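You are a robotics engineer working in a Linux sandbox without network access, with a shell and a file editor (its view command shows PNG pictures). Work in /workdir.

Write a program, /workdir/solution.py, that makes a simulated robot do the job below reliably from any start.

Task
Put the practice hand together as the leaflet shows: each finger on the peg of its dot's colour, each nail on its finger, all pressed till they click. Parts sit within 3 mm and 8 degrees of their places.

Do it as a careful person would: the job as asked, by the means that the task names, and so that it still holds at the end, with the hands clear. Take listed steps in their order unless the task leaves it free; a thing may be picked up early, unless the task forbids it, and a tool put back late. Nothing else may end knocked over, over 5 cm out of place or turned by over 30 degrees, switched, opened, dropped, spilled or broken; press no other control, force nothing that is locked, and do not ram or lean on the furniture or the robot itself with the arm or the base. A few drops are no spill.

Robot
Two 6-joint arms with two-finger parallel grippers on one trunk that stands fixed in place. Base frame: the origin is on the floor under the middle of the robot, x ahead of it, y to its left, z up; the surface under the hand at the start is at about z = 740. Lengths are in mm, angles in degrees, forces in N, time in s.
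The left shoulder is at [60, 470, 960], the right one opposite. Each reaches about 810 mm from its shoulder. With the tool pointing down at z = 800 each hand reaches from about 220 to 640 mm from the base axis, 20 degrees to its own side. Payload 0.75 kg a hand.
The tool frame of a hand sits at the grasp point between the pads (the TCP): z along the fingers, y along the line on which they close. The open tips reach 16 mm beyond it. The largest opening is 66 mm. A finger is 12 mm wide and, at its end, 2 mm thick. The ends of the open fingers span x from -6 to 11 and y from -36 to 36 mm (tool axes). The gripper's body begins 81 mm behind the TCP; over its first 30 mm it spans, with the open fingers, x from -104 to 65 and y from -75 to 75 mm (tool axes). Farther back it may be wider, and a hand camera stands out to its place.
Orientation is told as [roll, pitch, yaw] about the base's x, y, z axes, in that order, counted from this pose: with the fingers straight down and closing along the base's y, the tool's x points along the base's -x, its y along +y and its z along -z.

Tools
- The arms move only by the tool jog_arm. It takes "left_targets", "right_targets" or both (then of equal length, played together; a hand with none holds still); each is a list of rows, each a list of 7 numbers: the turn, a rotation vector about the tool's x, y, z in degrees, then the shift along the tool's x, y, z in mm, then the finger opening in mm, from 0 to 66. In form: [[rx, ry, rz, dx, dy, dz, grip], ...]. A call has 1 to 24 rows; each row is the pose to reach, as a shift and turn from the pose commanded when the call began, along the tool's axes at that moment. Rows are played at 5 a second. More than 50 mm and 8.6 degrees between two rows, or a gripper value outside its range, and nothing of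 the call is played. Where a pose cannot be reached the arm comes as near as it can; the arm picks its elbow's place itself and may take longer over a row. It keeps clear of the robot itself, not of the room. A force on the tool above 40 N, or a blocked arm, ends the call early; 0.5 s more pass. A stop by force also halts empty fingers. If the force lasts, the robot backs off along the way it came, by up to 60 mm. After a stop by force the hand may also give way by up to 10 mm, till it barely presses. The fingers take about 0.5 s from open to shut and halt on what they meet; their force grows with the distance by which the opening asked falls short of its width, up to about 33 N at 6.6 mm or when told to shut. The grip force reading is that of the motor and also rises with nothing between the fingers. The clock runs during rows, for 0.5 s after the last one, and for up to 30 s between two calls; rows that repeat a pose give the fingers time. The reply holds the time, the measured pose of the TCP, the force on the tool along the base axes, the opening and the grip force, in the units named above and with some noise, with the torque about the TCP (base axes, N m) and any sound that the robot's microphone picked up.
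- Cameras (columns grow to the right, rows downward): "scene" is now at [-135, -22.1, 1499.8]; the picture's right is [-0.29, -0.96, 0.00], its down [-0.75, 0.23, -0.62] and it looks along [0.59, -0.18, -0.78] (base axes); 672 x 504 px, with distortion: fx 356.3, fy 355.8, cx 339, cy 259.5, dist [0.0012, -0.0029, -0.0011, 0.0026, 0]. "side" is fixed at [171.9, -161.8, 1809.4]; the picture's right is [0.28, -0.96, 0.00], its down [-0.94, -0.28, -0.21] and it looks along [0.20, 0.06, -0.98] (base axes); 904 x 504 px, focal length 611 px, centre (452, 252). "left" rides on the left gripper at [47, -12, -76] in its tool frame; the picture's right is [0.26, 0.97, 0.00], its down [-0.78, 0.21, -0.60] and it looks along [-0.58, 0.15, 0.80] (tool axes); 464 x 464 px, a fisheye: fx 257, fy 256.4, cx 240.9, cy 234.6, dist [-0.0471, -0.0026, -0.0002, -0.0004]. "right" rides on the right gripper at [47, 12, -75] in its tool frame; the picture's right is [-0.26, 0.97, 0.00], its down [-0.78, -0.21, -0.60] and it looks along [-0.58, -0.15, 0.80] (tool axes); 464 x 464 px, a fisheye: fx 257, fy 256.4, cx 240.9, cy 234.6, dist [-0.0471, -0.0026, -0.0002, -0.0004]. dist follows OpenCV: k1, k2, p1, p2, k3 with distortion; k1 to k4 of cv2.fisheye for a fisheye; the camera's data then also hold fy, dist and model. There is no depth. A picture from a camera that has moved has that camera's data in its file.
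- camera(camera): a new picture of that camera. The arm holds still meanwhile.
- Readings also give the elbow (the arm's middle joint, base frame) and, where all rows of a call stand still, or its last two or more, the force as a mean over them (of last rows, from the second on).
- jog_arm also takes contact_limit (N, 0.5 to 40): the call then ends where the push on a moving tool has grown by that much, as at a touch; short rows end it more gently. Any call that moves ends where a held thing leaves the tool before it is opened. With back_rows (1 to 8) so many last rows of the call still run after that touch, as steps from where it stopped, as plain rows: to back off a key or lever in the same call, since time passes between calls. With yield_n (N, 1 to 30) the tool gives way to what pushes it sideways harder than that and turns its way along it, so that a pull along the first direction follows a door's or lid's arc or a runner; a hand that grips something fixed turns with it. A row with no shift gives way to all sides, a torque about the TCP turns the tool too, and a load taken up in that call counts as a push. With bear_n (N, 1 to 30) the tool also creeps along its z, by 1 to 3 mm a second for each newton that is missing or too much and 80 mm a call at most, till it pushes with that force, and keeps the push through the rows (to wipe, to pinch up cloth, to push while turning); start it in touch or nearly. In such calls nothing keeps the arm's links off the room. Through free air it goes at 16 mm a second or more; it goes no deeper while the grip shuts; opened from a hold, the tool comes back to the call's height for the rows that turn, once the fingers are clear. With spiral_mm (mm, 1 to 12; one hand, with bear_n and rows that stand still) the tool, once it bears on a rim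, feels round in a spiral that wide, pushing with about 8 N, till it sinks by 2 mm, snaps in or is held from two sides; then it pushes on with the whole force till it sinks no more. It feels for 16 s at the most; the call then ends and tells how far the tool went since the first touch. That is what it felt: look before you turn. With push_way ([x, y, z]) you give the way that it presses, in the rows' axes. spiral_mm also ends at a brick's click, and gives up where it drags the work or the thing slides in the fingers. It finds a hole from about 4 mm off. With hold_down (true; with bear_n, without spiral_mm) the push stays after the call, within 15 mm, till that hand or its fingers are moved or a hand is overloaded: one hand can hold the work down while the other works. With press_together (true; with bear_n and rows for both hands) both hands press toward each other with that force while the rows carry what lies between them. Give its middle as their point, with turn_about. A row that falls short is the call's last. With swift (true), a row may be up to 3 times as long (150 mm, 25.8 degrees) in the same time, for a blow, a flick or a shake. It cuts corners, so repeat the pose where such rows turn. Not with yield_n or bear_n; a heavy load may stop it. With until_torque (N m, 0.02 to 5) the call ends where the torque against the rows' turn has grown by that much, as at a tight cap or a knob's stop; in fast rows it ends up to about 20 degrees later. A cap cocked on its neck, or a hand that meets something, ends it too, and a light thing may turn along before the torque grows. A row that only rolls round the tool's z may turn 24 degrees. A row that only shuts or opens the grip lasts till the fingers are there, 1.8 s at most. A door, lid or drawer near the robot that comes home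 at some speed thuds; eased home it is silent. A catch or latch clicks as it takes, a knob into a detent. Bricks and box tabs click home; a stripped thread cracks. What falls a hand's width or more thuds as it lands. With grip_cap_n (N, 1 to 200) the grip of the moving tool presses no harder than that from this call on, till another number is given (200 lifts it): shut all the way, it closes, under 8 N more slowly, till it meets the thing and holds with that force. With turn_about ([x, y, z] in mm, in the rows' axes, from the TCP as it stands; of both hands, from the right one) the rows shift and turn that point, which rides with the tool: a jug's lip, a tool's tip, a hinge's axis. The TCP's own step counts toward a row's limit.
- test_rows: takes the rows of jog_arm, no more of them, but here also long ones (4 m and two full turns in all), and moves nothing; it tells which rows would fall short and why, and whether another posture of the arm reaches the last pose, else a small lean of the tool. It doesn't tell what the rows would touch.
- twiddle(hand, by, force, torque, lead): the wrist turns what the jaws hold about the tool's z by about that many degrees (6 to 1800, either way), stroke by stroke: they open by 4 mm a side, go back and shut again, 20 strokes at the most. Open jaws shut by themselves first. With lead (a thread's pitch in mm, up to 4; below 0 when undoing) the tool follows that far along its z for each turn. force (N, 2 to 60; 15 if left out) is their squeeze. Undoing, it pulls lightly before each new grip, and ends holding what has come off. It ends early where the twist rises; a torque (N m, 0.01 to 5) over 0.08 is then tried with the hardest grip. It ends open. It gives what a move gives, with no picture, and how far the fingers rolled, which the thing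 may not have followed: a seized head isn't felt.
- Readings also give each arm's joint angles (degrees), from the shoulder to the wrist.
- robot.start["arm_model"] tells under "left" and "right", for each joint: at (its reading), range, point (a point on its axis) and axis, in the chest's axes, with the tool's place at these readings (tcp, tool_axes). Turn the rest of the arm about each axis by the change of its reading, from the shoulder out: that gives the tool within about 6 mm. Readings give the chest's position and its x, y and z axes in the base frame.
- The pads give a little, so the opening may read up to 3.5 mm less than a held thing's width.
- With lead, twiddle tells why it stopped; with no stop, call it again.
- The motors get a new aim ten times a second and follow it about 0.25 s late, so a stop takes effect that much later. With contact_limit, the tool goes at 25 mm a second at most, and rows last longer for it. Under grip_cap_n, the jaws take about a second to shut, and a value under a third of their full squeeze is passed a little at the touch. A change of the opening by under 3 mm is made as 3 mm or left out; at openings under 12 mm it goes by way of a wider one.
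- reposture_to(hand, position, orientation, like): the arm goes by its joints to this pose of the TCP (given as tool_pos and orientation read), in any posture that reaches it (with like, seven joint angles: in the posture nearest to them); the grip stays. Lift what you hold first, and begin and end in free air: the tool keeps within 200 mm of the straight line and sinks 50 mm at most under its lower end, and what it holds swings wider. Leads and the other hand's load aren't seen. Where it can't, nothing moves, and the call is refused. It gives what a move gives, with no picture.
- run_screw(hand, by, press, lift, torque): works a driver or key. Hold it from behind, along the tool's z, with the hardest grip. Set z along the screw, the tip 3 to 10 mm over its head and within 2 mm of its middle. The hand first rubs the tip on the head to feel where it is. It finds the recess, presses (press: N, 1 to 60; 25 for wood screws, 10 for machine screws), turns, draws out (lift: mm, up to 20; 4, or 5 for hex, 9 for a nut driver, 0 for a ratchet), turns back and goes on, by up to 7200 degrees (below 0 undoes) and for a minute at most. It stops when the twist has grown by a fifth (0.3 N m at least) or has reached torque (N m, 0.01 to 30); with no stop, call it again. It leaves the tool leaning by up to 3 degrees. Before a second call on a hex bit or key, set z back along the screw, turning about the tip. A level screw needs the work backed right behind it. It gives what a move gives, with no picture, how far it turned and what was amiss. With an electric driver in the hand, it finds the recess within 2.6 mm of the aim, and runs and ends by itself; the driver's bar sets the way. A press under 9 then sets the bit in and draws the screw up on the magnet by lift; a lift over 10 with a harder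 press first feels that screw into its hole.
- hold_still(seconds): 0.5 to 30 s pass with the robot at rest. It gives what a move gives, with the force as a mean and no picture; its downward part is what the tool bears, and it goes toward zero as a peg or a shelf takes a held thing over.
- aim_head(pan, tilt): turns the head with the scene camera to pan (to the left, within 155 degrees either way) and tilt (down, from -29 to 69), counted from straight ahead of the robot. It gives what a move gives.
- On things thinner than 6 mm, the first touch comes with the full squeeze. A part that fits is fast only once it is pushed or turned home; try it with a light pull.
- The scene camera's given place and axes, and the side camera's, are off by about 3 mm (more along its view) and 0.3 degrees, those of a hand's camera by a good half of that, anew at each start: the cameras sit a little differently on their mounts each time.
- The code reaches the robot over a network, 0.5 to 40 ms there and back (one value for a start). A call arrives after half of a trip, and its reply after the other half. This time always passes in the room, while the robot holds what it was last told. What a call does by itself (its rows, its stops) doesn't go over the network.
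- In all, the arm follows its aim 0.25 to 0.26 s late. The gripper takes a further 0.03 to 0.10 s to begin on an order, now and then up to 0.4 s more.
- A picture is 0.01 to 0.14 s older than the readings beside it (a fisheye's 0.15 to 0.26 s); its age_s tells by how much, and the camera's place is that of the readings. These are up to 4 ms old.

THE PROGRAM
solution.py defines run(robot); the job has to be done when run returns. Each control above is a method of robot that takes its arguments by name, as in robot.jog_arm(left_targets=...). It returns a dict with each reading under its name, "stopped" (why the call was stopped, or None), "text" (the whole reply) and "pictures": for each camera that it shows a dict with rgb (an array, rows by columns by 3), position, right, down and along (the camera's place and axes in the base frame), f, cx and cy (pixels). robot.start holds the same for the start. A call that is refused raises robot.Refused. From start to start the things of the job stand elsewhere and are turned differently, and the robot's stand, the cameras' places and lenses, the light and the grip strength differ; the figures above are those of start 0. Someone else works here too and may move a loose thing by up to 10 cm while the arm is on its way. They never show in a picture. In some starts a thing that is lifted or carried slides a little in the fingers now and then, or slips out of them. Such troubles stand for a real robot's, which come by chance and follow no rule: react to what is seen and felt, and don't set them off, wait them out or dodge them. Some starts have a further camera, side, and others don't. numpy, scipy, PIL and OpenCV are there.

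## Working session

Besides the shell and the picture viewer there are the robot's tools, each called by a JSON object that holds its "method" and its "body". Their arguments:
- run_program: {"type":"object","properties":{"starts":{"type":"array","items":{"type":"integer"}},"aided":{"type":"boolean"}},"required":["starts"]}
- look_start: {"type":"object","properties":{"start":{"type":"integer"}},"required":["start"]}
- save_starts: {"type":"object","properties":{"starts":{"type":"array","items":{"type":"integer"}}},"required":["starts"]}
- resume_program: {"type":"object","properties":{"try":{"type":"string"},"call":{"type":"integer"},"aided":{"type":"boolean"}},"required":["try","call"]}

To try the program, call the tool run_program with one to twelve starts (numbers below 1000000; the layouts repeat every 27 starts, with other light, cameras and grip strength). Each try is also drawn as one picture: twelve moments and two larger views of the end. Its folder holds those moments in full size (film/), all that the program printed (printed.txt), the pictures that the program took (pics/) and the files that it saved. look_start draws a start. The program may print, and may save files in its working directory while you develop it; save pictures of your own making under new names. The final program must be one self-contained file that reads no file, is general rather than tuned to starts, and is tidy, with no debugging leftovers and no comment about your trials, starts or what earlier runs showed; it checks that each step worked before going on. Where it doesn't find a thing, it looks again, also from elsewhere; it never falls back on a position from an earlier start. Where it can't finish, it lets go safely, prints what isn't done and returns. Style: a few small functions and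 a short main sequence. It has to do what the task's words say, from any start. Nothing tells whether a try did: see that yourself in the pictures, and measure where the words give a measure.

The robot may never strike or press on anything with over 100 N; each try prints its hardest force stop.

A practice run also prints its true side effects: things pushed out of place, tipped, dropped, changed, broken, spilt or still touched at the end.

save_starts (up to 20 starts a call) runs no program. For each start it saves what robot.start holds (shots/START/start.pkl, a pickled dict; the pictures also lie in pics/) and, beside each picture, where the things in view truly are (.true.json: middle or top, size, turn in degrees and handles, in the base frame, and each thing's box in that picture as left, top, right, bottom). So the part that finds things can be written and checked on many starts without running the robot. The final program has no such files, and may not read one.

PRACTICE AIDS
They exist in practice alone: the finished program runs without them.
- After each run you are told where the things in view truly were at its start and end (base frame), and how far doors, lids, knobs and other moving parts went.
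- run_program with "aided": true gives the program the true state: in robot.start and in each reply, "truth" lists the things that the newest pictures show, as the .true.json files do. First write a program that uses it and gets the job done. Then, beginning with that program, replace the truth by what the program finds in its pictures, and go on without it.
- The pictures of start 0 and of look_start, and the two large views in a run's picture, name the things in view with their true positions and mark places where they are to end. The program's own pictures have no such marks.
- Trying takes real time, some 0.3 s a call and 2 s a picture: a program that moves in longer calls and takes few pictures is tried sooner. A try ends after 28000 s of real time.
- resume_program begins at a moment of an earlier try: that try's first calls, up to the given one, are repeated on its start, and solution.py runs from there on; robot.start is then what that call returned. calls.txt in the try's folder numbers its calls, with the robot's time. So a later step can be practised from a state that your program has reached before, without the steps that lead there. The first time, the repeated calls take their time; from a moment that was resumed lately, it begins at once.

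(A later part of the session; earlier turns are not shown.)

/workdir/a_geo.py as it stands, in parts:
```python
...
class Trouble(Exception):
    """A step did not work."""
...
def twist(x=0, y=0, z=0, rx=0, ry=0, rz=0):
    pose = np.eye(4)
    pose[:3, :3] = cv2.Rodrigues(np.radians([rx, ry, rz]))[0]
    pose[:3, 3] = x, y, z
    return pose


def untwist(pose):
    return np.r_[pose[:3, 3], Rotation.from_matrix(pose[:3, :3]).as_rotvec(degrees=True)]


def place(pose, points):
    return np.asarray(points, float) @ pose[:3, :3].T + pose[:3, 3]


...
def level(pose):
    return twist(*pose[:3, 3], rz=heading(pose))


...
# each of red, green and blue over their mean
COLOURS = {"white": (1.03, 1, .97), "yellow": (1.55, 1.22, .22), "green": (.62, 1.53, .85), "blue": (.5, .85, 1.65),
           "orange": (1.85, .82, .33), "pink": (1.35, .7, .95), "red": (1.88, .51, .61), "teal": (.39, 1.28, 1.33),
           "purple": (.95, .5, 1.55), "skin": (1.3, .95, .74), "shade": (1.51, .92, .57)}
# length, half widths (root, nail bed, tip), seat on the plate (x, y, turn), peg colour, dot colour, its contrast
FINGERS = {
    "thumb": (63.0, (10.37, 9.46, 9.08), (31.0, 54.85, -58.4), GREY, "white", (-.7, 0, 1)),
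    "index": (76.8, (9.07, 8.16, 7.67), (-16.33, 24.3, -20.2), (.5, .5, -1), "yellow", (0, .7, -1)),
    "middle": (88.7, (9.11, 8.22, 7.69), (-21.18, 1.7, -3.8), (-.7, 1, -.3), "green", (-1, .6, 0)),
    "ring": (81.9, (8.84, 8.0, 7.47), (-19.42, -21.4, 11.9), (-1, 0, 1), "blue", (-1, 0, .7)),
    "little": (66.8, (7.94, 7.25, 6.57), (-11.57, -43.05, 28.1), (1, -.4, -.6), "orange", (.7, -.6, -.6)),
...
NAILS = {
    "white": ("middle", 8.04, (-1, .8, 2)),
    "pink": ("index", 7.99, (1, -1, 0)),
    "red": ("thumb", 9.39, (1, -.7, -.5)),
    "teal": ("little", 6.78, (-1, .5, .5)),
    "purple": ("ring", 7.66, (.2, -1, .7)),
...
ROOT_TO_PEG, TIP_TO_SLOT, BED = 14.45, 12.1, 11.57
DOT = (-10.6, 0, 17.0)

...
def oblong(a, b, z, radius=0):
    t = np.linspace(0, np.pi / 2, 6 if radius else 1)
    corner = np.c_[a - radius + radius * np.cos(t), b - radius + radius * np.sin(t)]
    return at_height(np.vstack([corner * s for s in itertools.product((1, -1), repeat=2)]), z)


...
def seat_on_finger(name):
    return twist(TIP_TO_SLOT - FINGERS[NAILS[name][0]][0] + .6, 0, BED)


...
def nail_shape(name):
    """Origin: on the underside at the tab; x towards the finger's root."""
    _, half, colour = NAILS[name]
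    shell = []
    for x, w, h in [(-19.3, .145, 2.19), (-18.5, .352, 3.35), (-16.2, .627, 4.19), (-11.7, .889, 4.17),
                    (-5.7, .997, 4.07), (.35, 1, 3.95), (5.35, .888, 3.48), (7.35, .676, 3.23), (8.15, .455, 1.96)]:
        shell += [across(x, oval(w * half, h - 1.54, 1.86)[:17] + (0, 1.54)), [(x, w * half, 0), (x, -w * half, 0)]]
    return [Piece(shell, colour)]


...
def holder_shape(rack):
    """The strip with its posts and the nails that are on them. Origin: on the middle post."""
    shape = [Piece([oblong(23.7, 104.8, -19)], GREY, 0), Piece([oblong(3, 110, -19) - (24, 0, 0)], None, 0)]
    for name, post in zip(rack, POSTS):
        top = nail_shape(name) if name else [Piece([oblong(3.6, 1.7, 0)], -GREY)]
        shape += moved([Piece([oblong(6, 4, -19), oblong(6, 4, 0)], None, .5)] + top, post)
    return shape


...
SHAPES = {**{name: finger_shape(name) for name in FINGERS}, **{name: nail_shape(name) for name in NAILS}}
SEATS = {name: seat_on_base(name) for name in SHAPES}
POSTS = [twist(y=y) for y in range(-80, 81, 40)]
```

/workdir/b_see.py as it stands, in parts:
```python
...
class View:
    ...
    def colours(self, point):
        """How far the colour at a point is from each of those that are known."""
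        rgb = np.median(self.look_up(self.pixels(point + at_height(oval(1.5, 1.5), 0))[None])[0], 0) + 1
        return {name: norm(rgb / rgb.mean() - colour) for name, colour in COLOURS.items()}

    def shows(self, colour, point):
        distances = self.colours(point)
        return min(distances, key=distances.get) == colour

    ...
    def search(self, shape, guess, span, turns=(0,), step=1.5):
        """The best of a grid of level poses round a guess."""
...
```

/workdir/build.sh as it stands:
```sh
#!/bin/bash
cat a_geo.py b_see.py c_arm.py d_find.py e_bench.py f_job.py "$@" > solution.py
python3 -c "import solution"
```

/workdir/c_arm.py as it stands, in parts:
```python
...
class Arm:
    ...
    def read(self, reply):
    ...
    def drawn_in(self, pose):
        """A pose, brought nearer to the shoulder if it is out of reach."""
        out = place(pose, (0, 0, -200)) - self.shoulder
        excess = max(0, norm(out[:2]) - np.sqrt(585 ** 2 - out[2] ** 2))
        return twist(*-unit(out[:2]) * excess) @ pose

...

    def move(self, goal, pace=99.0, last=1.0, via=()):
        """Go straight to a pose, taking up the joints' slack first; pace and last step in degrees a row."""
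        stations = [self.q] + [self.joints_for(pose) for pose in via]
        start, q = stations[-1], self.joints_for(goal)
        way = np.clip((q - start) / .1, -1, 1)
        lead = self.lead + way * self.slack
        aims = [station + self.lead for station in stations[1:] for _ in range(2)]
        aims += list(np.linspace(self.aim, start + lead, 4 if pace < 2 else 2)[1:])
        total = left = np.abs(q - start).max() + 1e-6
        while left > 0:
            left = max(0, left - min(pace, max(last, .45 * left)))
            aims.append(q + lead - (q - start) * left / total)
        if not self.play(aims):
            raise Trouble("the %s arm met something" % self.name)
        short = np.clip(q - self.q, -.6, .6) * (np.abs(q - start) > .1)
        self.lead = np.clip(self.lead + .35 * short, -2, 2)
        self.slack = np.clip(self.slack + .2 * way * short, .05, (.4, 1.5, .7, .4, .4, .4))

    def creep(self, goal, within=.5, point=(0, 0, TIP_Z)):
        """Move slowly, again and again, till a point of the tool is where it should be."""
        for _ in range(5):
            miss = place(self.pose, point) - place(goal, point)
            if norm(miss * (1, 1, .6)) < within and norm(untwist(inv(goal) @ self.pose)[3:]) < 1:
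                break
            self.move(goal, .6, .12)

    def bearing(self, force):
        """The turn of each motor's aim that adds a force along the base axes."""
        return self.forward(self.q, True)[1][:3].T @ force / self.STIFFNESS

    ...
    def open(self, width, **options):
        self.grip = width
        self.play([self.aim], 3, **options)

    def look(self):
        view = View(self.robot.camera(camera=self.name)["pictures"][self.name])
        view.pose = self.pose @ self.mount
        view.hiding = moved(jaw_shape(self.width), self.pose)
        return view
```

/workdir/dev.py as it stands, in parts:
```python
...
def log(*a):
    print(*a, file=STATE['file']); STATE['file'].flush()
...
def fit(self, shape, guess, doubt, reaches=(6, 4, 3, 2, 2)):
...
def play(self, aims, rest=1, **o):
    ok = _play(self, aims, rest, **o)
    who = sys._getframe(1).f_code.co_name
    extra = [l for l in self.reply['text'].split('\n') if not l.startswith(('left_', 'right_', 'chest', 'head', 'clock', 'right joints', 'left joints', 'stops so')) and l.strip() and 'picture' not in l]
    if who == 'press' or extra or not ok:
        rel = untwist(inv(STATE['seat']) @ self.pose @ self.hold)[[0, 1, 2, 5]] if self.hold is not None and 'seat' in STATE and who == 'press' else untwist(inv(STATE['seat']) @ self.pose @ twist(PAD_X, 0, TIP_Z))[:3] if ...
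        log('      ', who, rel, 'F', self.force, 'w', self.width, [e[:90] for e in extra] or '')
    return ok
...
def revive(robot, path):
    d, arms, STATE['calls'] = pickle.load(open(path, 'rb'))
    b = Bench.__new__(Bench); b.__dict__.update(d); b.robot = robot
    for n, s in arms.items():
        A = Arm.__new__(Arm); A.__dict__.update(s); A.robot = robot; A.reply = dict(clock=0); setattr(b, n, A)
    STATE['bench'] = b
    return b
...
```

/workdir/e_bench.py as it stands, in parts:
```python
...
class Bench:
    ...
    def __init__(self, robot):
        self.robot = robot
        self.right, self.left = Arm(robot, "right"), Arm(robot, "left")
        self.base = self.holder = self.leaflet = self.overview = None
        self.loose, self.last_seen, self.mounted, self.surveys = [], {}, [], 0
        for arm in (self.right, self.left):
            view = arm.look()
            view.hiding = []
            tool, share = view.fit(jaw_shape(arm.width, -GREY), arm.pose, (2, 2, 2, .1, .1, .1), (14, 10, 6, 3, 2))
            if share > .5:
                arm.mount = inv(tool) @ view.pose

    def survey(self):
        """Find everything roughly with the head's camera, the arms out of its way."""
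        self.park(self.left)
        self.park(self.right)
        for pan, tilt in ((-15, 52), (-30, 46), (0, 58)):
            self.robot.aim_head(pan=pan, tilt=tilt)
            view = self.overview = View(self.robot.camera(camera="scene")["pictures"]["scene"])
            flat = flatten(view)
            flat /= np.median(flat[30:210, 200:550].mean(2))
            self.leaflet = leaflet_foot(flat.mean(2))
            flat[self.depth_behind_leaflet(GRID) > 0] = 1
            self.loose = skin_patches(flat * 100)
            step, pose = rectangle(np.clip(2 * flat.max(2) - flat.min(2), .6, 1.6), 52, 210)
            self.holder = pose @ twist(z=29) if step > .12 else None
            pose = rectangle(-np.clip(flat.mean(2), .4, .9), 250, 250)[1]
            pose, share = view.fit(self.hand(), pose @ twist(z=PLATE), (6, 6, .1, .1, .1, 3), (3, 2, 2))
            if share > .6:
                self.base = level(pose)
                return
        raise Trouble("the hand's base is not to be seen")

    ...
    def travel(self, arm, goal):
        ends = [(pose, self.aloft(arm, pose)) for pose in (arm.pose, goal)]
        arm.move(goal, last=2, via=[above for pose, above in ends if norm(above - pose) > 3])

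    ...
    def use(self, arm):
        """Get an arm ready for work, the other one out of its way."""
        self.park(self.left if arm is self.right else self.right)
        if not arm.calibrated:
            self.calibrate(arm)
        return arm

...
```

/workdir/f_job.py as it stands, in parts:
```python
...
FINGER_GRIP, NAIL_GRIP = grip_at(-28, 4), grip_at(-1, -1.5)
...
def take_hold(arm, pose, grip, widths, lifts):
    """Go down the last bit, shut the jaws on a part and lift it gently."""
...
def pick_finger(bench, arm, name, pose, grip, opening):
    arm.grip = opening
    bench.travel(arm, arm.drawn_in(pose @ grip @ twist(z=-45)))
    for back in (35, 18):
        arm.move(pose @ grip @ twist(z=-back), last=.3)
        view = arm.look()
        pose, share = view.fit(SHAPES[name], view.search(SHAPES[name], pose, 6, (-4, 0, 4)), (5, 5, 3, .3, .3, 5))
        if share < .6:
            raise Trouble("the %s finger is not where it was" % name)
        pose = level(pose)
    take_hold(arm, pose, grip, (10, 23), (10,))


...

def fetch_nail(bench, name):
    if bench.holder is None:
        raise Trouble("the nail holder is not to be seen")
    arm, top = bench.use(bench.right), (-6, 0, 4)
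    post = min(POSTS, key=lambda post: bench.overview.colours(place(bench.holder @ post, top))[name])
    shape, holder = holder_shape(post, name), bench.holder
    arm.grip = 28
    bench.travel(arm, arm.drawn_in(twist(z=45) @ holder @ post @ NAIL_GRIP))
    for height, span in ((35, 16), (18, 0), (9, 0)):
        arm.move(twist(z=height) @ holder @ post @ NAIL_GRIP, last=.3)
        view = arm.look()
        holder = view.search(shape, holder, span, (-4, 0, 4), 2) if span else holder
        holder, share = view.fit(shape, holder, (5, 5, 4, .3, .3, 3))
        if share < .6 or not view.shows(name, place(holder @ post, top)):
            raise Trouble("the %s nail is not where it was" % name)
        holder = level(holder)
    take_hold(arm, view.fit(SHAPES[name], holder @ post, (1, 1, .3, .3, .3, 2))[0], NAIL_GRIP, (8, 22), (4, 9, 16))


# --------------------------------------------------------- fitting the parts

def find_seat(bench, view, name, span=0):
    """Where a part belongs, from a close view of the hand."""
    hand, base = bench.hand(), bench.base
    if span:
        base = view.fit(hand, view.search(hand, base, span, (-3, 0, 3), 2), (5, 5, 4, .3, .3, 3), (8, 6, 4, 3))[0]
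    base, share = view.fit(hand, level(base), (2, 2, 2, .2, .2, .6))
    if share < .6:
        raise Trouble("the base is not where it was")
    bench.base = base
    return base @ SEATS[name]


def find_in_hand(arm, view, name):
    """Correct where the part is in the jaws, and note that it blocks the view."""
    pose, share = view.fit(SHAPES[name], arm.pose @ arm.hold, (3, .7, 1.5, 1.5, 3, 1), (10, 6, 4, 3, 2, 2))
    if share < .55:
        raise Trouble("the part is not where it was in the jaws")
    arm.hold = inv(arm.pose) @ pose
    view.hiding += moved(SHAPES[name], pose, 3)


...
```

View /workdir/view/a.png

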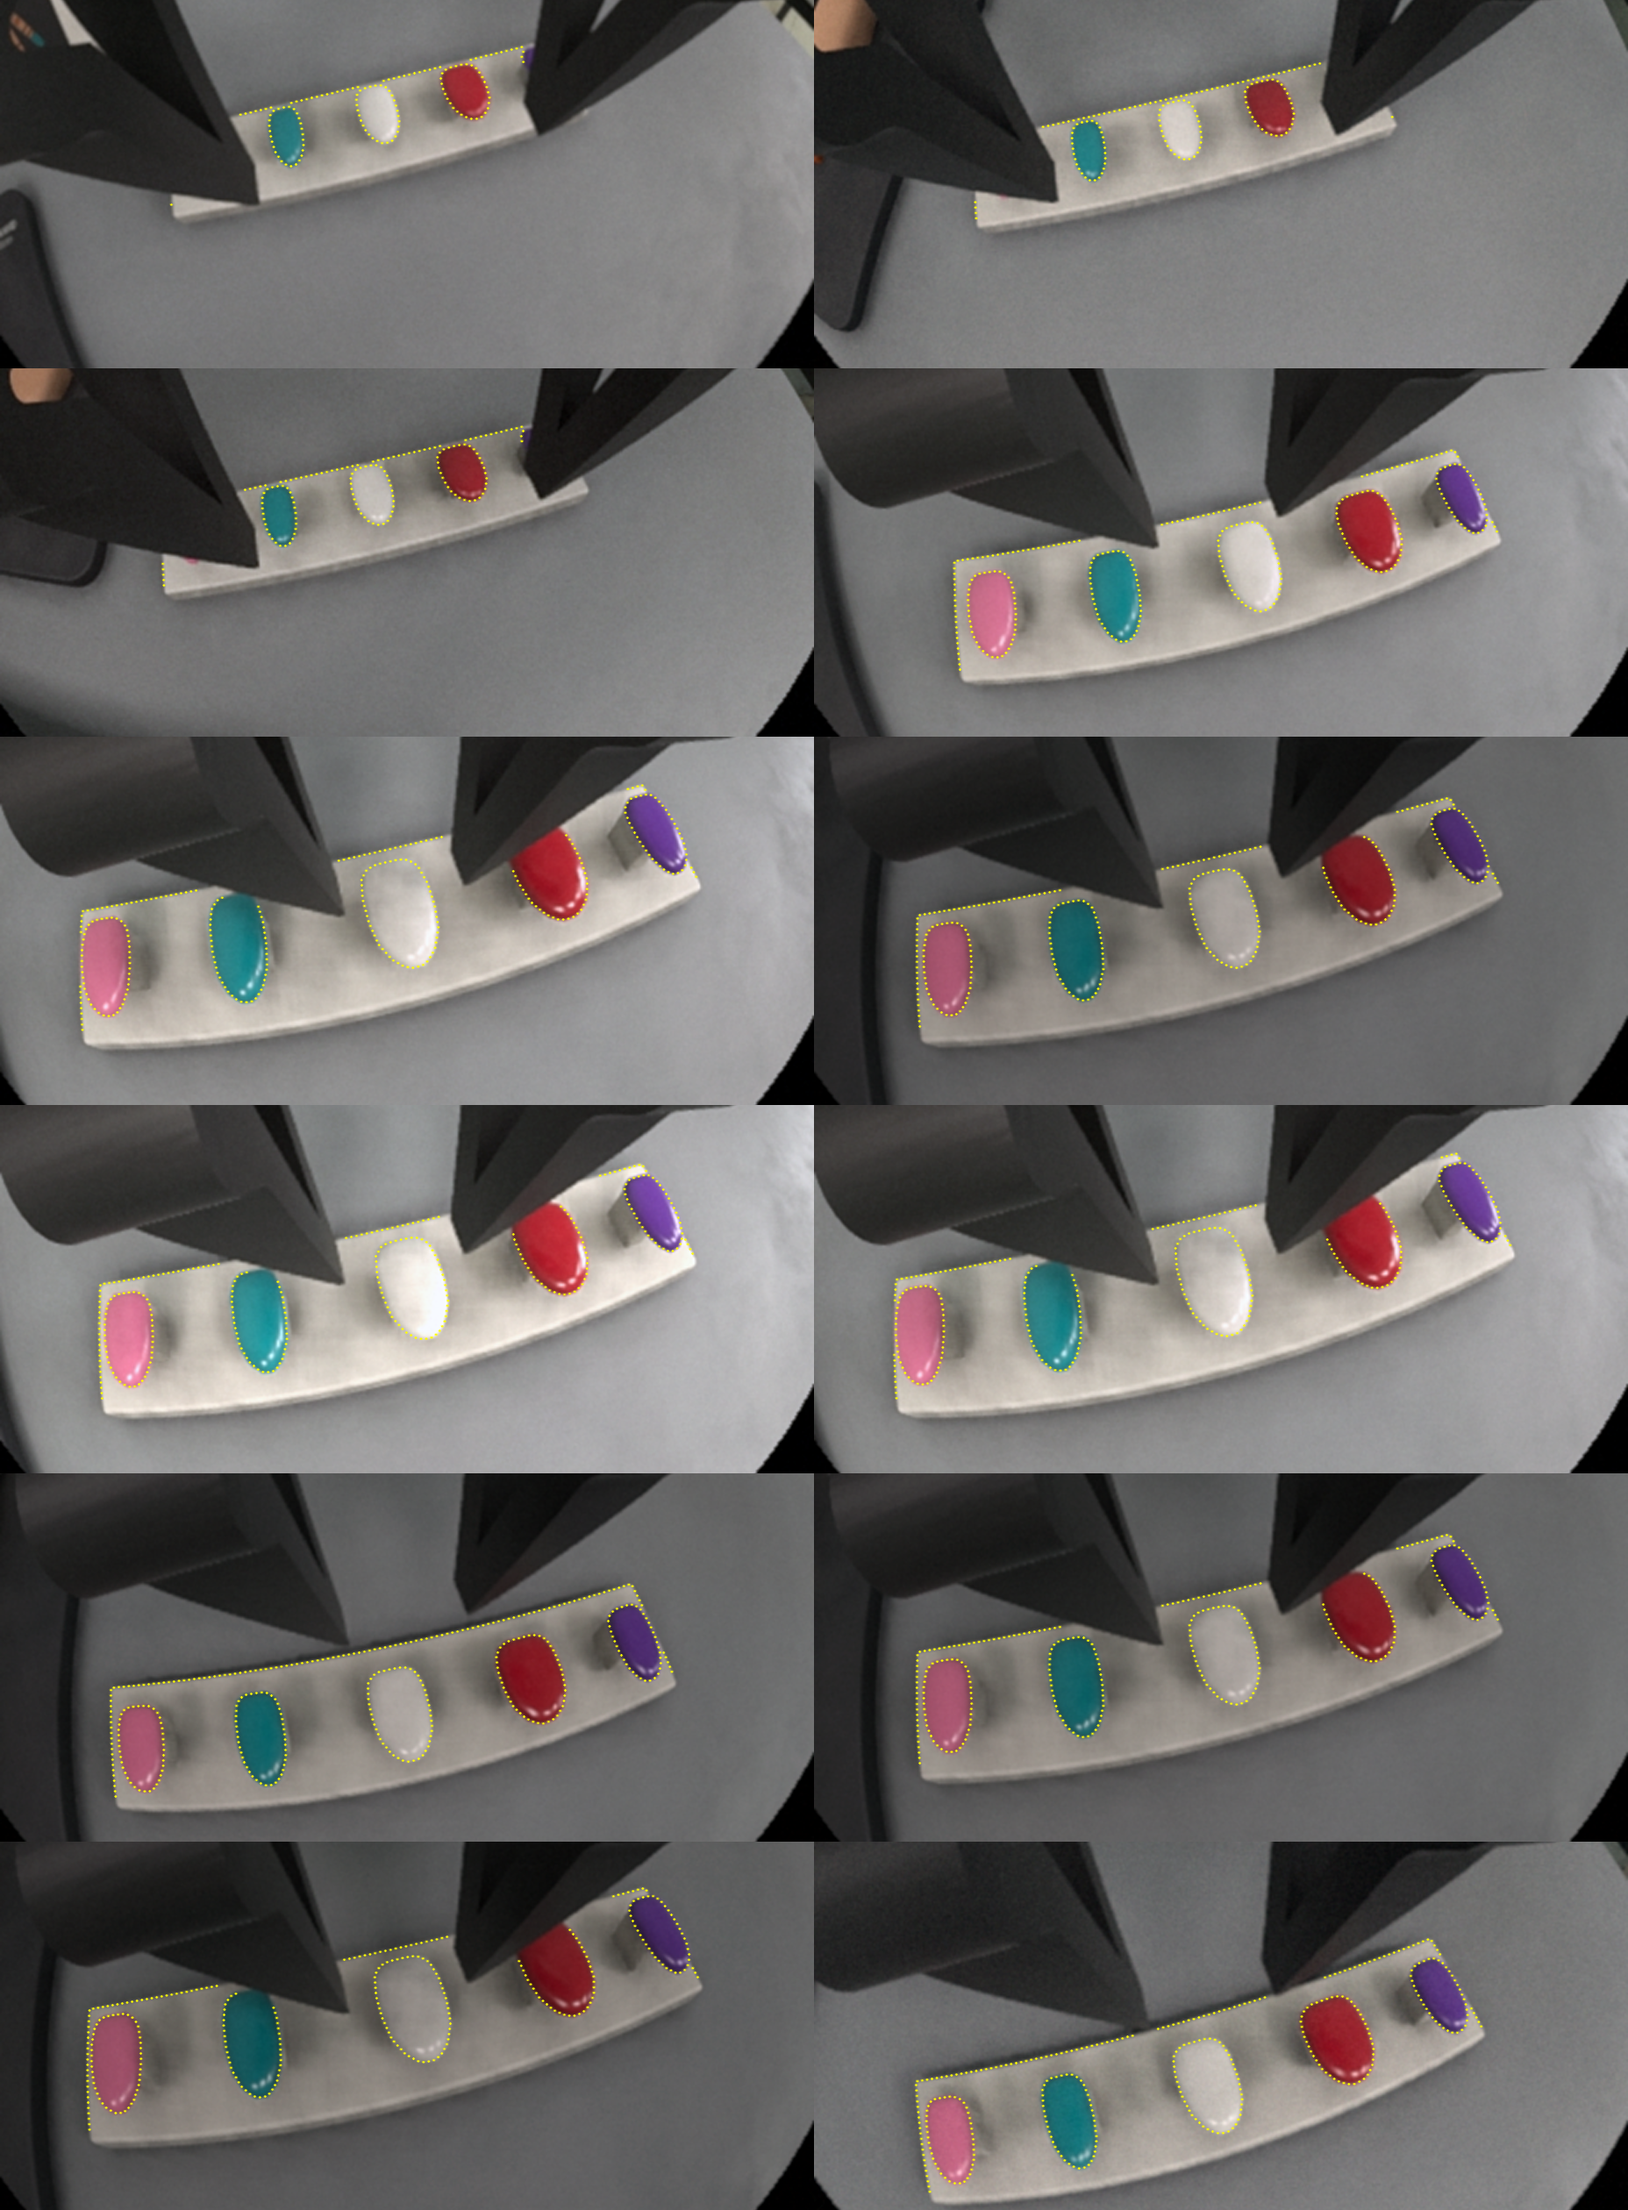

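```bash
cd /workdir && python3 - <<'E'
s=open('a_geo.py').read()
a=s.index("COLOURS = {");b=s.index("# length, half widths")
s=s[:a]+'''COLOURS = {"white": (1.03, 1, .97), "yellow": (1.55, 1.22, .22), "green": (.62, 1.53, .85), "blue": (.5, .85, 1.65),
           "orange": (1.85, .82, .33), "pink": (1.36, .72, .91), "red": (1.93, .47, .59), "teal": (.33, 1.3, 1.36),
           "purple": (1, .6, 1.4), "skin": (1.3, .95, .74), "shade": (1.51, .92, .57)}
'''+s[b:]
s=s.replace('8.04,','8.0,').replace('7.99,','8.0,').replace('9.39,','9.27,').replace('6.78,','6.76,').replace('7.66,','7.56,')
s=s.replace("(-19.3, .145, 2.19), (-18.5, .352, 3.35), (-16.2, .627, 4.19), (-11.7, .889, 4.17)","(-19.2, .145, 2.19), (-18.4, .352, 3.35), (-16.1, .627, 4.19), (-11.6, .889, 4.17)").replace("(7.35, .676, 3.23), (8.15,","(7.3, .676, 3.23), (8.1,")
s=s.replace("oblong(23.7, 104.8, -19)","oblong(23.7, 104.6, -18.8)")
s=s.replace("DOT = (-10.6, 0, 17.0)","DOT, NAIL_TOP = (-10.6, 0, 17.0), (-6, 0, 4)")
open('a_geo.py','w').write(s)

s=open('c_arm.py').read()
s=s.replace("def move(self, goal, pace=99.0, last=1.0, via=()):","def move(self, goal, pace=99.0, last=1.0, via=(), touching=False):")
s=s.replace('''        short = np.clip(q - self.q, -.6, .6) * (np.abs(q - start) > .1)
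''','''        short = np.clip(q - self.q, -.6, .6) * (np.abs(q - start) > .1) * (not touching)
''')
open('c_arm.py','w').write(s)

s=open('e_bench.py').read()
s=s.replace("self.base = self.holder = self.leaflet = self.overview = None","self.base = self.holder = self.rack = self.leaflet = None")
s=s.replace("view = self.overview = View","view = View")
open('e_bench.py','w').write(s)

s=open('f_job.py').read()
a=s.index("def fetch_nail");b=s.index("# --------------------------------------------------------- fitting")
s=s[:a]+'''def find_holder(bench, view, span=0):
    """Correct the holder's pose from a close view, and learn the order of the nails on it."""
    holder = bench.holder
    if span:
        holder = view.search(holder_shape(())[:1], holder, span, (-4, 0, 4), 2)
    if bench.rack is None:
        seen = [view.colours(place(holder @ post, NAIL_TOP)) for post in POSTS]
        bench.rack = min(itertools.permutations(NAILS), key=lambda rack: sum(c[name] for c, name in zip(seen, rack)))
    shape = holder_shape([name if name not in bench.mounted else None for name in bench.rack])
    holder, share = view.fit(shape, view.search(shape, holder, 4, (-2, 0, 2), 1), (5, 5, 4 if span else 1, .3, .3, 3))
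    if share < .6:
        raise Trouble("the nail holder is not where it was")
    bench.holder = level(holder)


def fetch_nail(bench, name):
    if bench.holder is None:
        raise Trouble("the nail holder is not to be seen")
    arm = bench.use(bench.right)
    arm.grip = 28
    bench.travel(arm, arm.drawn_in(twist(z=35) @ bench.holder @ NAIL_GRIP))
    find_holder(bench, arm.look(), 16)
    post = POSTS[bench.rack.index(name)]
    for height in (22, 9):
        arm.move(twist(z=height) @ bench.holder @ post @ NAIL_GRIP, last=.3)
        view = arm.look()
        find_holder(bench, view)
        if not view.shows(name, place(bench.holder @ post, NAIL_TOP)):
            raise Trouble("the %s nail is not on its post" % name)
    take_hold(arm, bench.holder @ post, NAIL_GRIP, (10, 22), (4, 9, 16))


'''+s[b:]
s=s.replace('''    bench.base = base
    return base @ SEATS[name]
''','''    bench.base = base
    if name in FINGERS:
        return base @ SEATS[name]
    finger = NAILS[name][0]
    return view.fit(SHAPES[finger], base @ SEATS[finger], (.2, .2, .1, .1, .1, .6), (3, 2))[0] @ seat_on_finger(name)
''')
s=s.replace('''    pose, share = view.fit(SHAPES[name], arm.pose @ arm.hold, (3, .7, 1.5, 1.5, 3, 1), (10, 6, 4, 3, 2, 2))
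''','''    doubt = (3, .7, 1.5, 1.5, 3, 1) if name in FINGERS else (3, 1, .03, .5, .5, 1)
    pose, share = view.fit(SHAPES[name], arm.pose @ arm.hold, doubt, (10, 6, 4, 3, 2, 2))
''')
s=s.replace('''    for back in (35, 18):''','''    for back, span in ((35, 15), (18, 4)):''').replace("view.search(SHAPES[name], pose, 6, (-4, 0, 4))","view.search(SHAPES[name], pose, span, (-4, 0, 4))")
open('f_job.py','w').write(s)
E
cat > x9.py <<'E'
def main(robot):
    import os
    start = [s for s, x in (('0', 767), ('5', 686)) if abs(robot.start['clock'] - x) < 3][0]
    bench = revive(robot, f'/workdir/runs/025_start{start}/state_white.pkl'); bench.rack = None; STATE['resumed'] = True
    arm = bench.right; name = 'white'
    bench.survey()
    fetch_nail(bench, name)
    seat = bench.base @ SEATS[name]
    bench.travel(arm, arm.drawn_in(twist(z=28) @ seat @ inv(arm.hold)))
    view = arm.look(); find_in_hand(arm, view, name); seat = find_seat(bench, view, name, 14)
    arm.creep(twist(z=13) @ seat @ inv(arm.hold), 1)
    for dx, dy in [(0, 0), (0, 1), (0, -1), (1, 0), (-1, 0), (2, 0), (-2, 0), (0, 2), (0, -2), (3, 0), (-3, 0), (0, 3.5), (0, 0)]:
        view = arm.look(); find_in_hand(arm, view, name); seat = find_seat(bench, view, name)
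        log('TRY', dx, dy, 'hold', untwist(arm.hold @ NAIL_GRIP))
        arm.creep(seat @ twist(dx, dy, 9) @ inv(arm.hold), .4)
        log('   ', 9, untwist(inv(seat) @ arm.pose @ arm.hold), arm.force)
        for h in (7, 5.5, 4, 2.5, 1, 0):
            arm.move(seat @ twist(dx, dy, h) @ inv(arm.hold), .3, .15, touching=True)
            m = untwist(inv(seat) @ arm.pose @ arm.hold)
            log('   ', h, m, arm.force)
            if m[2] > h + 2: break
        arm.move(twist(z=10 - m[2]) @ arm.pose, .3, .15, touching=True)
E
grep -n "" runs/025_start0/calls.txt | sed -n 403,408p | cut -c1-200; grep -n "" runs/025_start5/calls.txt | sed -n 369,374p | cut -c1-200; grep "assemble white" runs/025_start43/log.txt; ./build.sh dev.py x9.py
```

```text
403:403 765.1 s camera
404:404 767.4 s jog_arm
405:405 767.4 s camera
406:406 772.5 s jog_arm
407:407 773.6 s aim_head
408:408 773.6 s camera
369:369 684.0 s camera
370:370 686.3 s jog_arm
371:371 686.4 s camera
372:372 691.0 s jog_arm
373:373 692.1 s aim_head
374:374 692.1 s camera
assemble white call 388 clock 710.3 real 577
```

{"method": "resume_program", "body": {"try": "025_start0", "call": 405, "aided": true}}

```text
start 0: the program ran to its end; ended at 1037 s after 150 calls; force stops 0; side effects: trainer middle nail is still touched; picture: runs/026_start0/film.png
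truly, at the start (base frame, mm): practice thumb middle [382.0, 206.0, 748.0], turned -125.0 degrees; red false nail middle [409.0, -522.0, 768.0], turned -54.0 degrees; practice index finger middle [270.0, 56.0, 748.0], turned -163.0 degrees; pink false nail middle [454.0, -412.0, 768.0], turned -92.0 degrees; practice middle finger middle [381.0, 16.0, 748.0], turned -10.0 degrees; white false nail middle [423.0, -486.0, 768.0], turned -108.0 degrees; practice ring finger middle [505.0, 28.0, 748.0], turned 61.0 degrees; purple false nail middle [393.0, -559.0, 768.0], turned -124.0 degrees; practice little finger middle [536.0, 139.0, 748.0], turned 41.0 degrees; teal false nail middle [439.0, -448.0, 768.0], turned -140.0 degrees; practice hand base middle [470.0, -200.0, 766.0], turned -90.0 degrees; practice hand leaflet middle [727.0, -102.0, 873.0], turned -89.0 degrees
truly, at the end (base frame, mm): practice thumb middle [486.0, -120.0, 762.0], turned -91.0 degrees; red false nail middle [409.0, -522.0, 768.0], turned -54.0 degrees; practice index finger middle [419.0, -163.0, 762.0], turned -90.0 degrees; pink false nail middle [453.0, -412.0, 768.0], turned -92.0 degrees; practice middle finger middle [406.0, -196.0, 762.0], turned -89.0 degrees; white false nail middle [367.0, -193.0, 774.0], turned -89.0 degrees; practice ring finger middle [412.0, -229.0, 762.0], turned -90.0 degrees; purple false nail middle [393.0, -559.0, 768.0], turned -124.0 degrees; practice little finger middle [431.0, -258.0, 762.0], turned -90.0 degrees; teal false nail middle [438.0, -448.0, 768.0], turned -140.0 degrees; practice hand base middle [470.0, -200.0, 766.0], turned -90.0 degrees; nail holder middle [428.0, -487.0, 755.0], turned -112.0 degrees; practice hand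 leaflet middle [727.0, -102.0, 873.0], turned -89.0 degrees
```

```bash
cd /workdir && cut -c1-130 runs/026_start0/log.txt
```

```text
   [0] survey base 0.93 n252 [ 0.36  1.27 -0.    0.02  0.02 -0.13]
fetch_nail white call 408 clock 772.4 real 514
   [1] find_holder other 0.94 n280 [ 0.56  0.03 -0.17 -0.28 -0.18 -0.9 ]
   [2] find_holder other 0.93 n307 [ 0.38  0.04  0.02 -0.39 -0.2  -0.05]
   [3] find_holder other 0.87 n282 [ 1.25  1.18  0.2  -0.3  -0.14  0.  ]
take_hold right call 414 clock 781.2 real 520
   width 14.8 off [-1.16  0.34 -0.02 -0.14 -0.18 -0.01]
   [4] find_in_hand white 0.77 n35 [-0.76 -0.54  0.   -0.01  0.01 -0.1 ]
   [4] find_seat base 0.96 n399 [ 0.32 -0.74 -0.16  0.14 -0.1   0.39]
   [4] find_seat base 0.96 n399 [ 0.   -0.   -0.01  0.13 -0.07 -0.  ]
   [4] find_seat middle 1.00 n62 [-0.02 -0.03  0.01  0.    0.    0.19]
      miss [ 5.68 -1.19 33.16 -0.31 -0.85 -0.74]
   [5] find_in_hand white 0.71 n35 [-0.02  0.01  0.   -0.01 -0.01  0.  ]
   [5] find_seat base 0.89 n368 [-0.22  0.4  -0.08  0.14 -0.05  0.04]
   [5] find_seat middle 0.77 n61 [-0.05 -0.06  0.01  0.    0.    0.1 ]
      miss [ 1.14 -0.74 13.38 -0.18 -0.19  0.17]
TRY 0 0 hold [-0.38 -0.2  -0.01 -0.13 -0.19  0.09]
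    9 [ 1.12 -0.14  9.58 -0.09 -0.19 -0.04] [-1.9 -0.8  0.4]
    7 [ 0.   -0.06  6.89  0.1  -0.08 -0.14] [-1.9 -1.2  0.8]
    5.5 [ 0.19  0.15  6.59  0.1  -0.08 -0.04] [-2.4 -2.3  0.9]
    4 [ 0.9   0.7   5.88  0.21 -0.17  0.06] [-3.5 -2.8  6.4]
    2.5 [ 1.33  1.25  5.85  0.3  -0.37 -0.44] [-3.2 -2.  10.3]
   [6] find_in_hand white 0.66 n35 [ 0.05  0.16  0.   -0.    0.01  0.01]
   [6] find_seat base 0.91 n376 [ 0.19  0.04  0.07  0.14 -0.06 -0.  ]
   [6] find_seat middle 0.86 n68 [-0.12 -0.03  0.    0.   -0.01  0.22]
      miss [ 3.87  2.98 10.98  0.43 -0.63 -0.44]
TRY 0 1 hold [-0.44 -0.04 -0.01 -0.12 -0.18  0.08]
    9 [ 0.68  1.24  9.35  0.1  -0.05 -0.15] [ 0.9  0.8 -1.4]
    7 [ 0.64  1.4   7.53  0.1  -0.25 -0.15] [0.8 0.2 1.5]
    5.5 [ 0.32  0.63  6.05 -0.11 -0.07 -0.15] [-1.4 -0.8  1.9]
    4 [ 0.41  0.83  5.85 -0.11 -0.07 -0.15] [-3.3 -3.3  9.3]
    2.5 [ 0.43  0.92  5.74 -0.11 -0.17 -0.26] [-4.4 -3.5 15.5]
   [7] find_in_hand white 0.69 n35 [-0.13 -0.08  0.   -0.    0.01  0.04]
   [7] find_seat base 0.90 n360 [-0.26  0.11 -0.07  0.09 -0.07  0.02]
   [7] find_seat middle 0.74 n57 [-0.03 -0.06  0.01  0.    0.    0.2 ]
      miss [ 1.36  1.42 10.7  -0.16 -0.25 -0.6 ]
TRY 0 -1 hold [-0.3  -0.12 -0.01 -0.12 -0.17  0.04]
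    9 [-0.26 -0.95  8.84 -0.06 -0.05  0.09] [ 0.7 -0.3 -0.9]
    7 [ 1.6   0.95  8.58  0.47 -0.52  0.1 ] [-0.5  0.8  1.7]
    5.5 [ 0.35 -0.51  6.02  0.04 -0.15 -0.21] [-2.  -2.   3.1]
    4 [ 0.39 -0.47  6.04  0.14  0.06  0.19] [-2.2 -3.1  5.4]
   [8] find_in_hand white 0.69 n35 [ 0.03 -0.04  0.   -0.   -0.   -0.09]
   [8] find_seat base 0.89 n359 [ 0.27 -0.14 -0.16  0.16 -0.06 -0.05]
   [8] find_seat middle 0.80 n60 [-0.04 -0.07  0.01  0.    0.    0.13]
      miss [-0.38 -1.16  9.6  -0.14  0.24  0.22]
TRY 1 0 hold [-0.34 -0.16 -0.01 -0.12 -0.17  0.13]
    9 [ 1.57  0.09  9.15  0.07 -0.15 -0.38] [ 1.5  1.9 -1.9]
    7 [ 1.22  0.57  6.96  0.18 -0.04  0.32] [-0.4  0.1  2.1]
    5.5 [ 1.4   0.25  5.94  0.19 -0.25  0.31] [0.2 0.1 3.7]
    4 [ 1.47  0.3   5.95  0.28 -0.14  0.12] [-2.7 -3.5  5.4]
    2.5 [ 1.76  0.49  5.95  0.18 -0.14  0.22] [-3.5 -2.6  8.3]
   [9] find_in_hand white 0.69 n35 [ 0.01 -0.04  0.   -0.01 -0.   -0.07]
   [9] find_seat base 0.90 n368 [-0.22 -0.07  0.32  0.15 -0.06 -0.01]
   [9] find_seat middle 0.80 n61 [-0.05 -0.07  0.01  0.01 -0.    0.03]
      miss [ 1.59 -1.    9.25 -0.22  0.02  0.26]
TRY -1 0 hold [-0.34 -0.2  -0.01 -0.11 -0.17  0.2 ]
    9 [-0.76 -0.58  9.36 -0.04  0.14  0.06] [-1.4 -2.   0.1]
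    7 [-0.52 -0.69  7.82  0.08 -0.26  0.05] [0.1 0.9 1.5]
    5.5 [-0.87 -0.16  6.13  0.28 -0.15  0.05] [-2.7 -2.3  0.9]
    4 [-0.57 -0.24  5.93  0.28 -0.15  0.05] [-0.9  0.4  2. ]
    2.5 [-0.25  0.45  5.4   0.29 -0.35  0.05] [-3.8 -3.1  4.3]
   [10] find_in_hand white 0.69 n35 [-0.01  0.04  0.   -0.    0.01  0.  ]
   [10] find_seat base 0.91 n351 [ 0.3   0.19 -0.2   0.11 -0.01  0.06]
   [10] find_seat middle 0.75 n56 [-0.02 -0.05  0.    0.    0.    0.32]
      miss [ 0.42  1.52 11.22  0.65 -0.55 -0.19]
TRY 2 0 hold [-0.34 -0.16 -0.01 -0.11 -0.16  0.2 ]
    9 [ 1.4  -0.25  9.    0.01  0.11 -0.19] [-1.3 -0.9 -1.3]
    7 [ 3.72  0.86  7.53  0.26 -0.48  0.1 ] [-2.3 -0.4  1.5]
    5.5 [ 2.82  0.61  6.07  0.13 -0.09  0.  ] [-2.5 -1.8  3.2]
    4 [ 3.07  0.8   5.95  0.14 -0.29  0.1 ] [-1.5  0.1 13.5]
    2.5 [ 3.    0.82  5.94  0.24 -0.38 -0.  ] [-0.5 -0.2 14.6]
   [11] find_in_hand white 0.69 n35 [ 0.08 -0.07  0.   -0.01  0.02  0.05]
   [11] find_seat base 0.89 n381 [-0.21 -0.12  0.12  0.18 -0.07 -0.04]
   [11] find_seat middle 0.78 n69 [-0.12 -0.04  0.01  0.   -0.01  0.2 ]
      miss [ 4.29  1.08 10.18  0.4  -0.68  0.32]
TRY -2 0 hold [-0.43 -0.23 -0.01 -0.1  -0.14  0.15]
    9 [-2.17  0.3   8.86  0.13  0.   -0.09] [-0.6 -0.8  0.5]
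    7 [-1.04  0.95  6.94  0.24 -0.19  0.01] [-1.  -0.6  1.3]
    5.5 [-2.   -0.14  5.75  0.13 -0.1   0.  ] [1.4 0.1 4.9]
    4 [-1.27  0.32  5.73  0.24 -0.3   0.  ] [-1.6 -1.1  1.6]
    2.5 [-0.98  0.63  5.43  0.24 -0.3   0.  ] [-2.8 -3.   6.3]
   [12] find_in_hand white 0.69 n35 [-0.14  0.2   0.   -0.01  0.02  0.  ]
   [12] find_seat base 0.88 n338 [-0.11 -0.27 -0.05  0.13  0.   -0.04]
   [12] find_seat middle 0.75 n52 [-0.01 -0.01 -0.   -0.    0.    0.33]
      miss [-1.31  1.74 10.06  0.51 -0.34 -0.07]
TRY 0 2 hold [-0.29 -0.03 -0.01 -0.1  -0.12  0.15]
    9 [ 0.56  2.29  9.29  0.2  -0.05 -0.06] [-0.2 -1.3  0.5]
    7 [ 1.21  2.51  9.07  0.19 -0.26 -0.57] [ 0.4 -0.3  1.8]
   [13] find_in_hand white 0.69 n35 [ 0.04 -0.08  0.   -0.    0.01  0.01]
   [13] find_seat base 0.88 n349 [ 0.15  0.23 -0.06  0.19 -0.04  0.09]
   [13] find_seat middle 0.77 n51 [ 0.   -0.01  0.01 -0.    0.    0.22]
      miss [ 0.49  1.48  9.1   0.01 -0.01 -0.43]
TRY 0 -2 hold [-0.33 -0.11 -0.01 -0.09 -0.11  0.14]
    9 [ 0.35 -1.99  9.43  0.13  0.1   0.27] [-0.1  1.2  0.7]
    7 [ 0.47 -2.42  7.6   0.13 -0.21 -0.24] [0.4 0.2 1.7]
    5.5 [ 0.55 -1.5   6.98  0.24 -0.31 -0.24] [-1.9 -0.8  0.7]
    4 [ 1.23 -1.66  5.89  0.23 -0.21 -0.14] [-1.7 -2.1  2.9]
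    2.5 [ 1.82 -0.91  6.08  0.34 -0.3  -0.14] [-3.  -4.   8.1]
   [14] find_in_hand white 0.69 n35 [ 0.05 -0.05  0.   -0.    0.01  0.03]
   [14] find_seat base 0.90 n380 [ 0.07 -0.24  0.1   0.16 -0.08 -0.08]
   [14] find_seat middle 0.81 n63 [-0.05 -0.04  0.01  0.    0.    0.09]
      miss [ 2.56 -1.56  9.05  0.46 -0.14 -0.3 ]
TRY 3 0 hold [-0.38 -0.15 -0.01 -0.09 -0.1   0.11]
    9 [ 3.86 -0.76  9.25 -0.15 -0.08  0.  ] [ 2.3  2.6 -1.4]
    7 [ 1.53 -2.15  6.   -0.38  0.3  -0.  ] [-2.3 -1.9  5.1]
    5.5 [ 4.12  0.78  6.46 -0.06  0.12 -0.1 ] [-2.9 -2.6  0.5]
    4 [ 4.45  0.81  6.02  0.16 -0.26 -0.  ] [1.5 1.6 8.2]
   [15] find_in_hand white 0.69 n35 [ 0.06  0.01  0.   -0.01  0.02  0.02]
   [15] find_seat base 0.87 n393 [-0.1   0.14 -0.03  0.14 -0.03  0.02]
   [15] find_seat middle 0.79 n70 [-0.11 -0.03  0.01  0.   -0.01  0.14]
      miss [ 5.27 -0.22 10.   -0.01 -0.19  0.06]
TRY -3 0 hold [-0.45 -0.14 -0.01 -0.08 -0.08  0.09]
    9 [-3.09  0.17  9.53 -0.05 -0.   -0.05] [-2.5 -3.1  1.8]
    7 [-3.89 -0.13  5.88 -0.27  0.38  0.05] [-1.1 -0.9  6.5]
    5.5 [-3.64  0.06  6.15 -0.26  0.18  0.14] [ 1.1  1.1 -1.1]
    4 [-3.05  0.39  5.95  0.04  0.2   0.25] [ 0.2 -0.7  9.3]
    2.5 [-3.05  0.38  5.95  0.05  0.2   0.35] [-2.8 -2.2 12.5]
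   [16] find_in_hand white 0.69 n35 [-0.11 -0.01  0.   -0.01 -0.   -0.12]
   [16] find_seat base 0.88 n341 [ 0.12 -0.18  0.01  0.17 -0.   -0.02]
   [16] find_seat middle 0.78 n54 [-0.02 -0.02 -0.    0.    0.    0.34]
      miss [-2.81  0.37  9.51  0.01  0.27 -0.04]
TRY 0 3.5 hold [-0.34 -0.15 -0.01 -0.08 -0.08  0.21]
    9 [-0.09  3.52  8.46 -0.17 -0.04  0.06] [ 2.4  2.2 -2.6]
    7 [-0.81  2.9   5.89 -0.08  0.17  0.26] [-0.4 -0.5  3.3]
    5.5 [ 1.72  3.33  6.13  0.04 -0.33 -0.04] [-0.7  0.3  2.3]
    4 [ 2.19  3.92  5.93  0.24 -0.31 -0.14] [ 0.4 -0.6  6.1]
    2.5 [ 2.29  3.99  5.9   0.56 -0.6  -0.14] [ 0.1 -0.3 14.5]
   [17] find_in_hand white 0.74 n35 [ 0.02  0.13 -0.    0.    0.03 -0.01]
   [17] find_seat base 0.87 n380 [-0.47  0.46  0.01  0.18 -0.02  0.04]
   [17] find_seat middle 0.82 n87 [-0.08  0.02  0.    0.   -0.01  0.23]
      miss [ 2.79  4.75 10.02  0.76 -0.52 -0.06]
TRY 0 0 hold [-0.37 -0.03 -0.01 -0.08 -0.06  0.22]
    9 [ 0.06 -0.04  9.2   0.13  0.04  0.32] [ 0.6 -0.7 -0.1]
    7 [ 0.81 -0.43  8.69  0.03 -0.08 -0.08] [-0.6 -1.   2.4]
    5.5 [-0.36 -0.49  5.82  0.01  0.22 -0.08] [-0.4 -0.2  1.2]
    4 [-0.24 -0.21  5.01  0.01  0.12  0.02] [-2.8 -1.4  4. ]
    2.5 [-0.25 -0.11  5.01  0.01  0.12  0.02] [-2.3 -1.8  8.7]
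```

```bash
cd /workdir && cat > x9.py <<'E'
def main(robot):
    start = [s for s, x in (('0', 767), ('5', 686)) if abs(robot.start['clock'] - x) < 3][0]
    bench = revive(robot, f'/workdir/runs/025_start{start}/state_white.pkl'); bench.rack = None; STATE['resumed'] = True
    arm = bench.right; name = 'white'
    bench.survey()
    fetch_nail(bench, name)
    seat = bench.base @ SEATS[name]
    bench.travel(arm, arm.drawn_in(twist(z=28) @ seat @ inv(arm.hold)))
    view = arm.look(); find_in_hand(arm, view, name); seat = find_seat(bench, view, name, 14)
    arm.creep(twist(z=13) @ seat @ inv(arm.hold), 1)
    rel = lambda: untwist(inv(seat) @ arm.pose @ arm.hold)
    for mode, dx, dy in [(0, -.5, 0), (0, -1.5, 0), (0, .5, 0), (0, -.5, 1), (0, -.5, -1), (0, -2.5, 0), (0, 1.5, 0), (0, -.5, 2), (0, -.5, -2), (0, -.5, 0), (1, 1.5, 1), (1, -2, -1.5), (1, 0, 2.5)]:
        view = arm.look(); find_in_hand(arm, view, name); seat = find_seat(bench, view, name)
        log('TRY', mode, dx, dy, 'hold', untwist(arm.hold @ NAIL_GRIP))
        arm.creep(seat @ twist(dx, dy, 7.5) @ inv(arm.hold), .4)
        log('   ', 7.5, rel(), arm.force)
        arm.move(seat @ twist(dx, dy, 5) @ inv(arm.hold), .3, .15, touching=True)
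        log('   ', 5, rel(), arm.force)
        if mode == 0:
            lead = arm.lead + np.sign(arm.bearing((0, 0, -1))) * arm.slack * (0, 1, 1, 0, 0, 0)
            for f in (6, 12, 12, 18, 18):
                arm.play([arm.q + lead + arm.bearing((0, 0, -f))], 2)
                log('      f', f, rel(), arm.force)
                if rel()[2] < 1.2: break
        else:
            arm.read(robot.jog_arm(right_targets=[[0, 0, 0, 0, 0, 0, 0]] * 5, bear_n=10, spiral_mm=4))
            log('   spiral', rel(), arm.force, [l for l in arm.reply['text'].split('\n') if not l.startswith(('left', 'right', 'chest', 'head'))])
            arm.aim = arm.q + arm.lead
        m = rel()
        for h in (3, 6, 10):
            if h > m[2]:
                arm.move(seat @ twist(m[0], m[1], h) @ inv(arm.hold), .3, .15, touching=True); log('      up', h, rel(), arm.force)
        if mode: 
            for h in (14, 10): arm.move(seat @ twist(0, 0, h) @ inv(arm.hold), .3, .15); log('      free', h, rel(), arm.force)
E
./build.sh dev.py x9.py
```

```text
(no output)
```

{"method": "resume_program", "body": {"try": "025_start0", "call": 405, "aided": true}}

```text
start 0: the program ran to its end; ended at 1155 s after 200 calls; force stops 0; side effects: trainer middle nail is still touched; picture: runs/027_start0/film.png
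truly, at the start (base frame, mm): practice thumb middle [382.0, 206.0, 748.0], turned -125.0 degrees; red false nail middle [409.0, -522.0, 768.0], turned -54.0 degrees; practice index finger middle [270.0, 56.0, 748.0], turned -163.0 degrees; pink false nail middle [454.0, -412.0, 768.0], turned -92.0 degrees; practice middle finger middle [381.0, 16.0, 748.0], turned -10.0 degrees; white false nail middle [423.0, -486.0, 768.0], turned -108.0 degrees; practice ring finger middle [505.0, 28.0, 748.0], turned 61.0 degrees; purple false nail middle [393.0, -559.0, 768.0], turned -124.0 degrees; practice little finger middle [536.0, 139.0, 748.0], turned 41.0 degrees; teal false nail middle [439.0, -448.0, 768.0], turned -140.0 degrees; practice hand base middle [470.0, -200.0, 766.0], turned -90.0 degrees; practice hand leaflet middle [727.0, -102.0, 873.0], turned -89.0 degrees
truly, at the end (base frame, mm): practice thumb middle [482.0, -122.0, 762.0], turned -89.0 degrees; red false nail middle [408.0, -522.0, 768.0], turned -54.0 degrees; practice index finger middle [416.0, -168.0, 762.0], turned -89.0 degrees; pink false nail middle [453.0, -412.0, 768.0], turned -92.0 degrees; practice middle finger middle [403.0, -201.0, 762.0], turned -87.0 degrees; white false nail middle [364.0, -198.0, 774.0], turned -86.0 degrees; practice ring finger middle [410.0, -233.0, 762.0], turned -89.0 degrees; purple false nail middle [392.0, -559.0, 768.0], turned -124.0 degrees; practice little finger middle [429.0, -261.0, 762.0], turned -89.0 degrees; teal false nail middle [438.0, -448.0, 768.0], turned -140.0 degrees; practice hand base middle [467.0, -203.0, 766.0], turned -89.0 degrees; nail holder middle [427.0, -487.0, 755.0], turned -112.0 degrees; practice hand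 leaflet middle [727.0, -102.0, 873.0], turned -89.0 degrees
```

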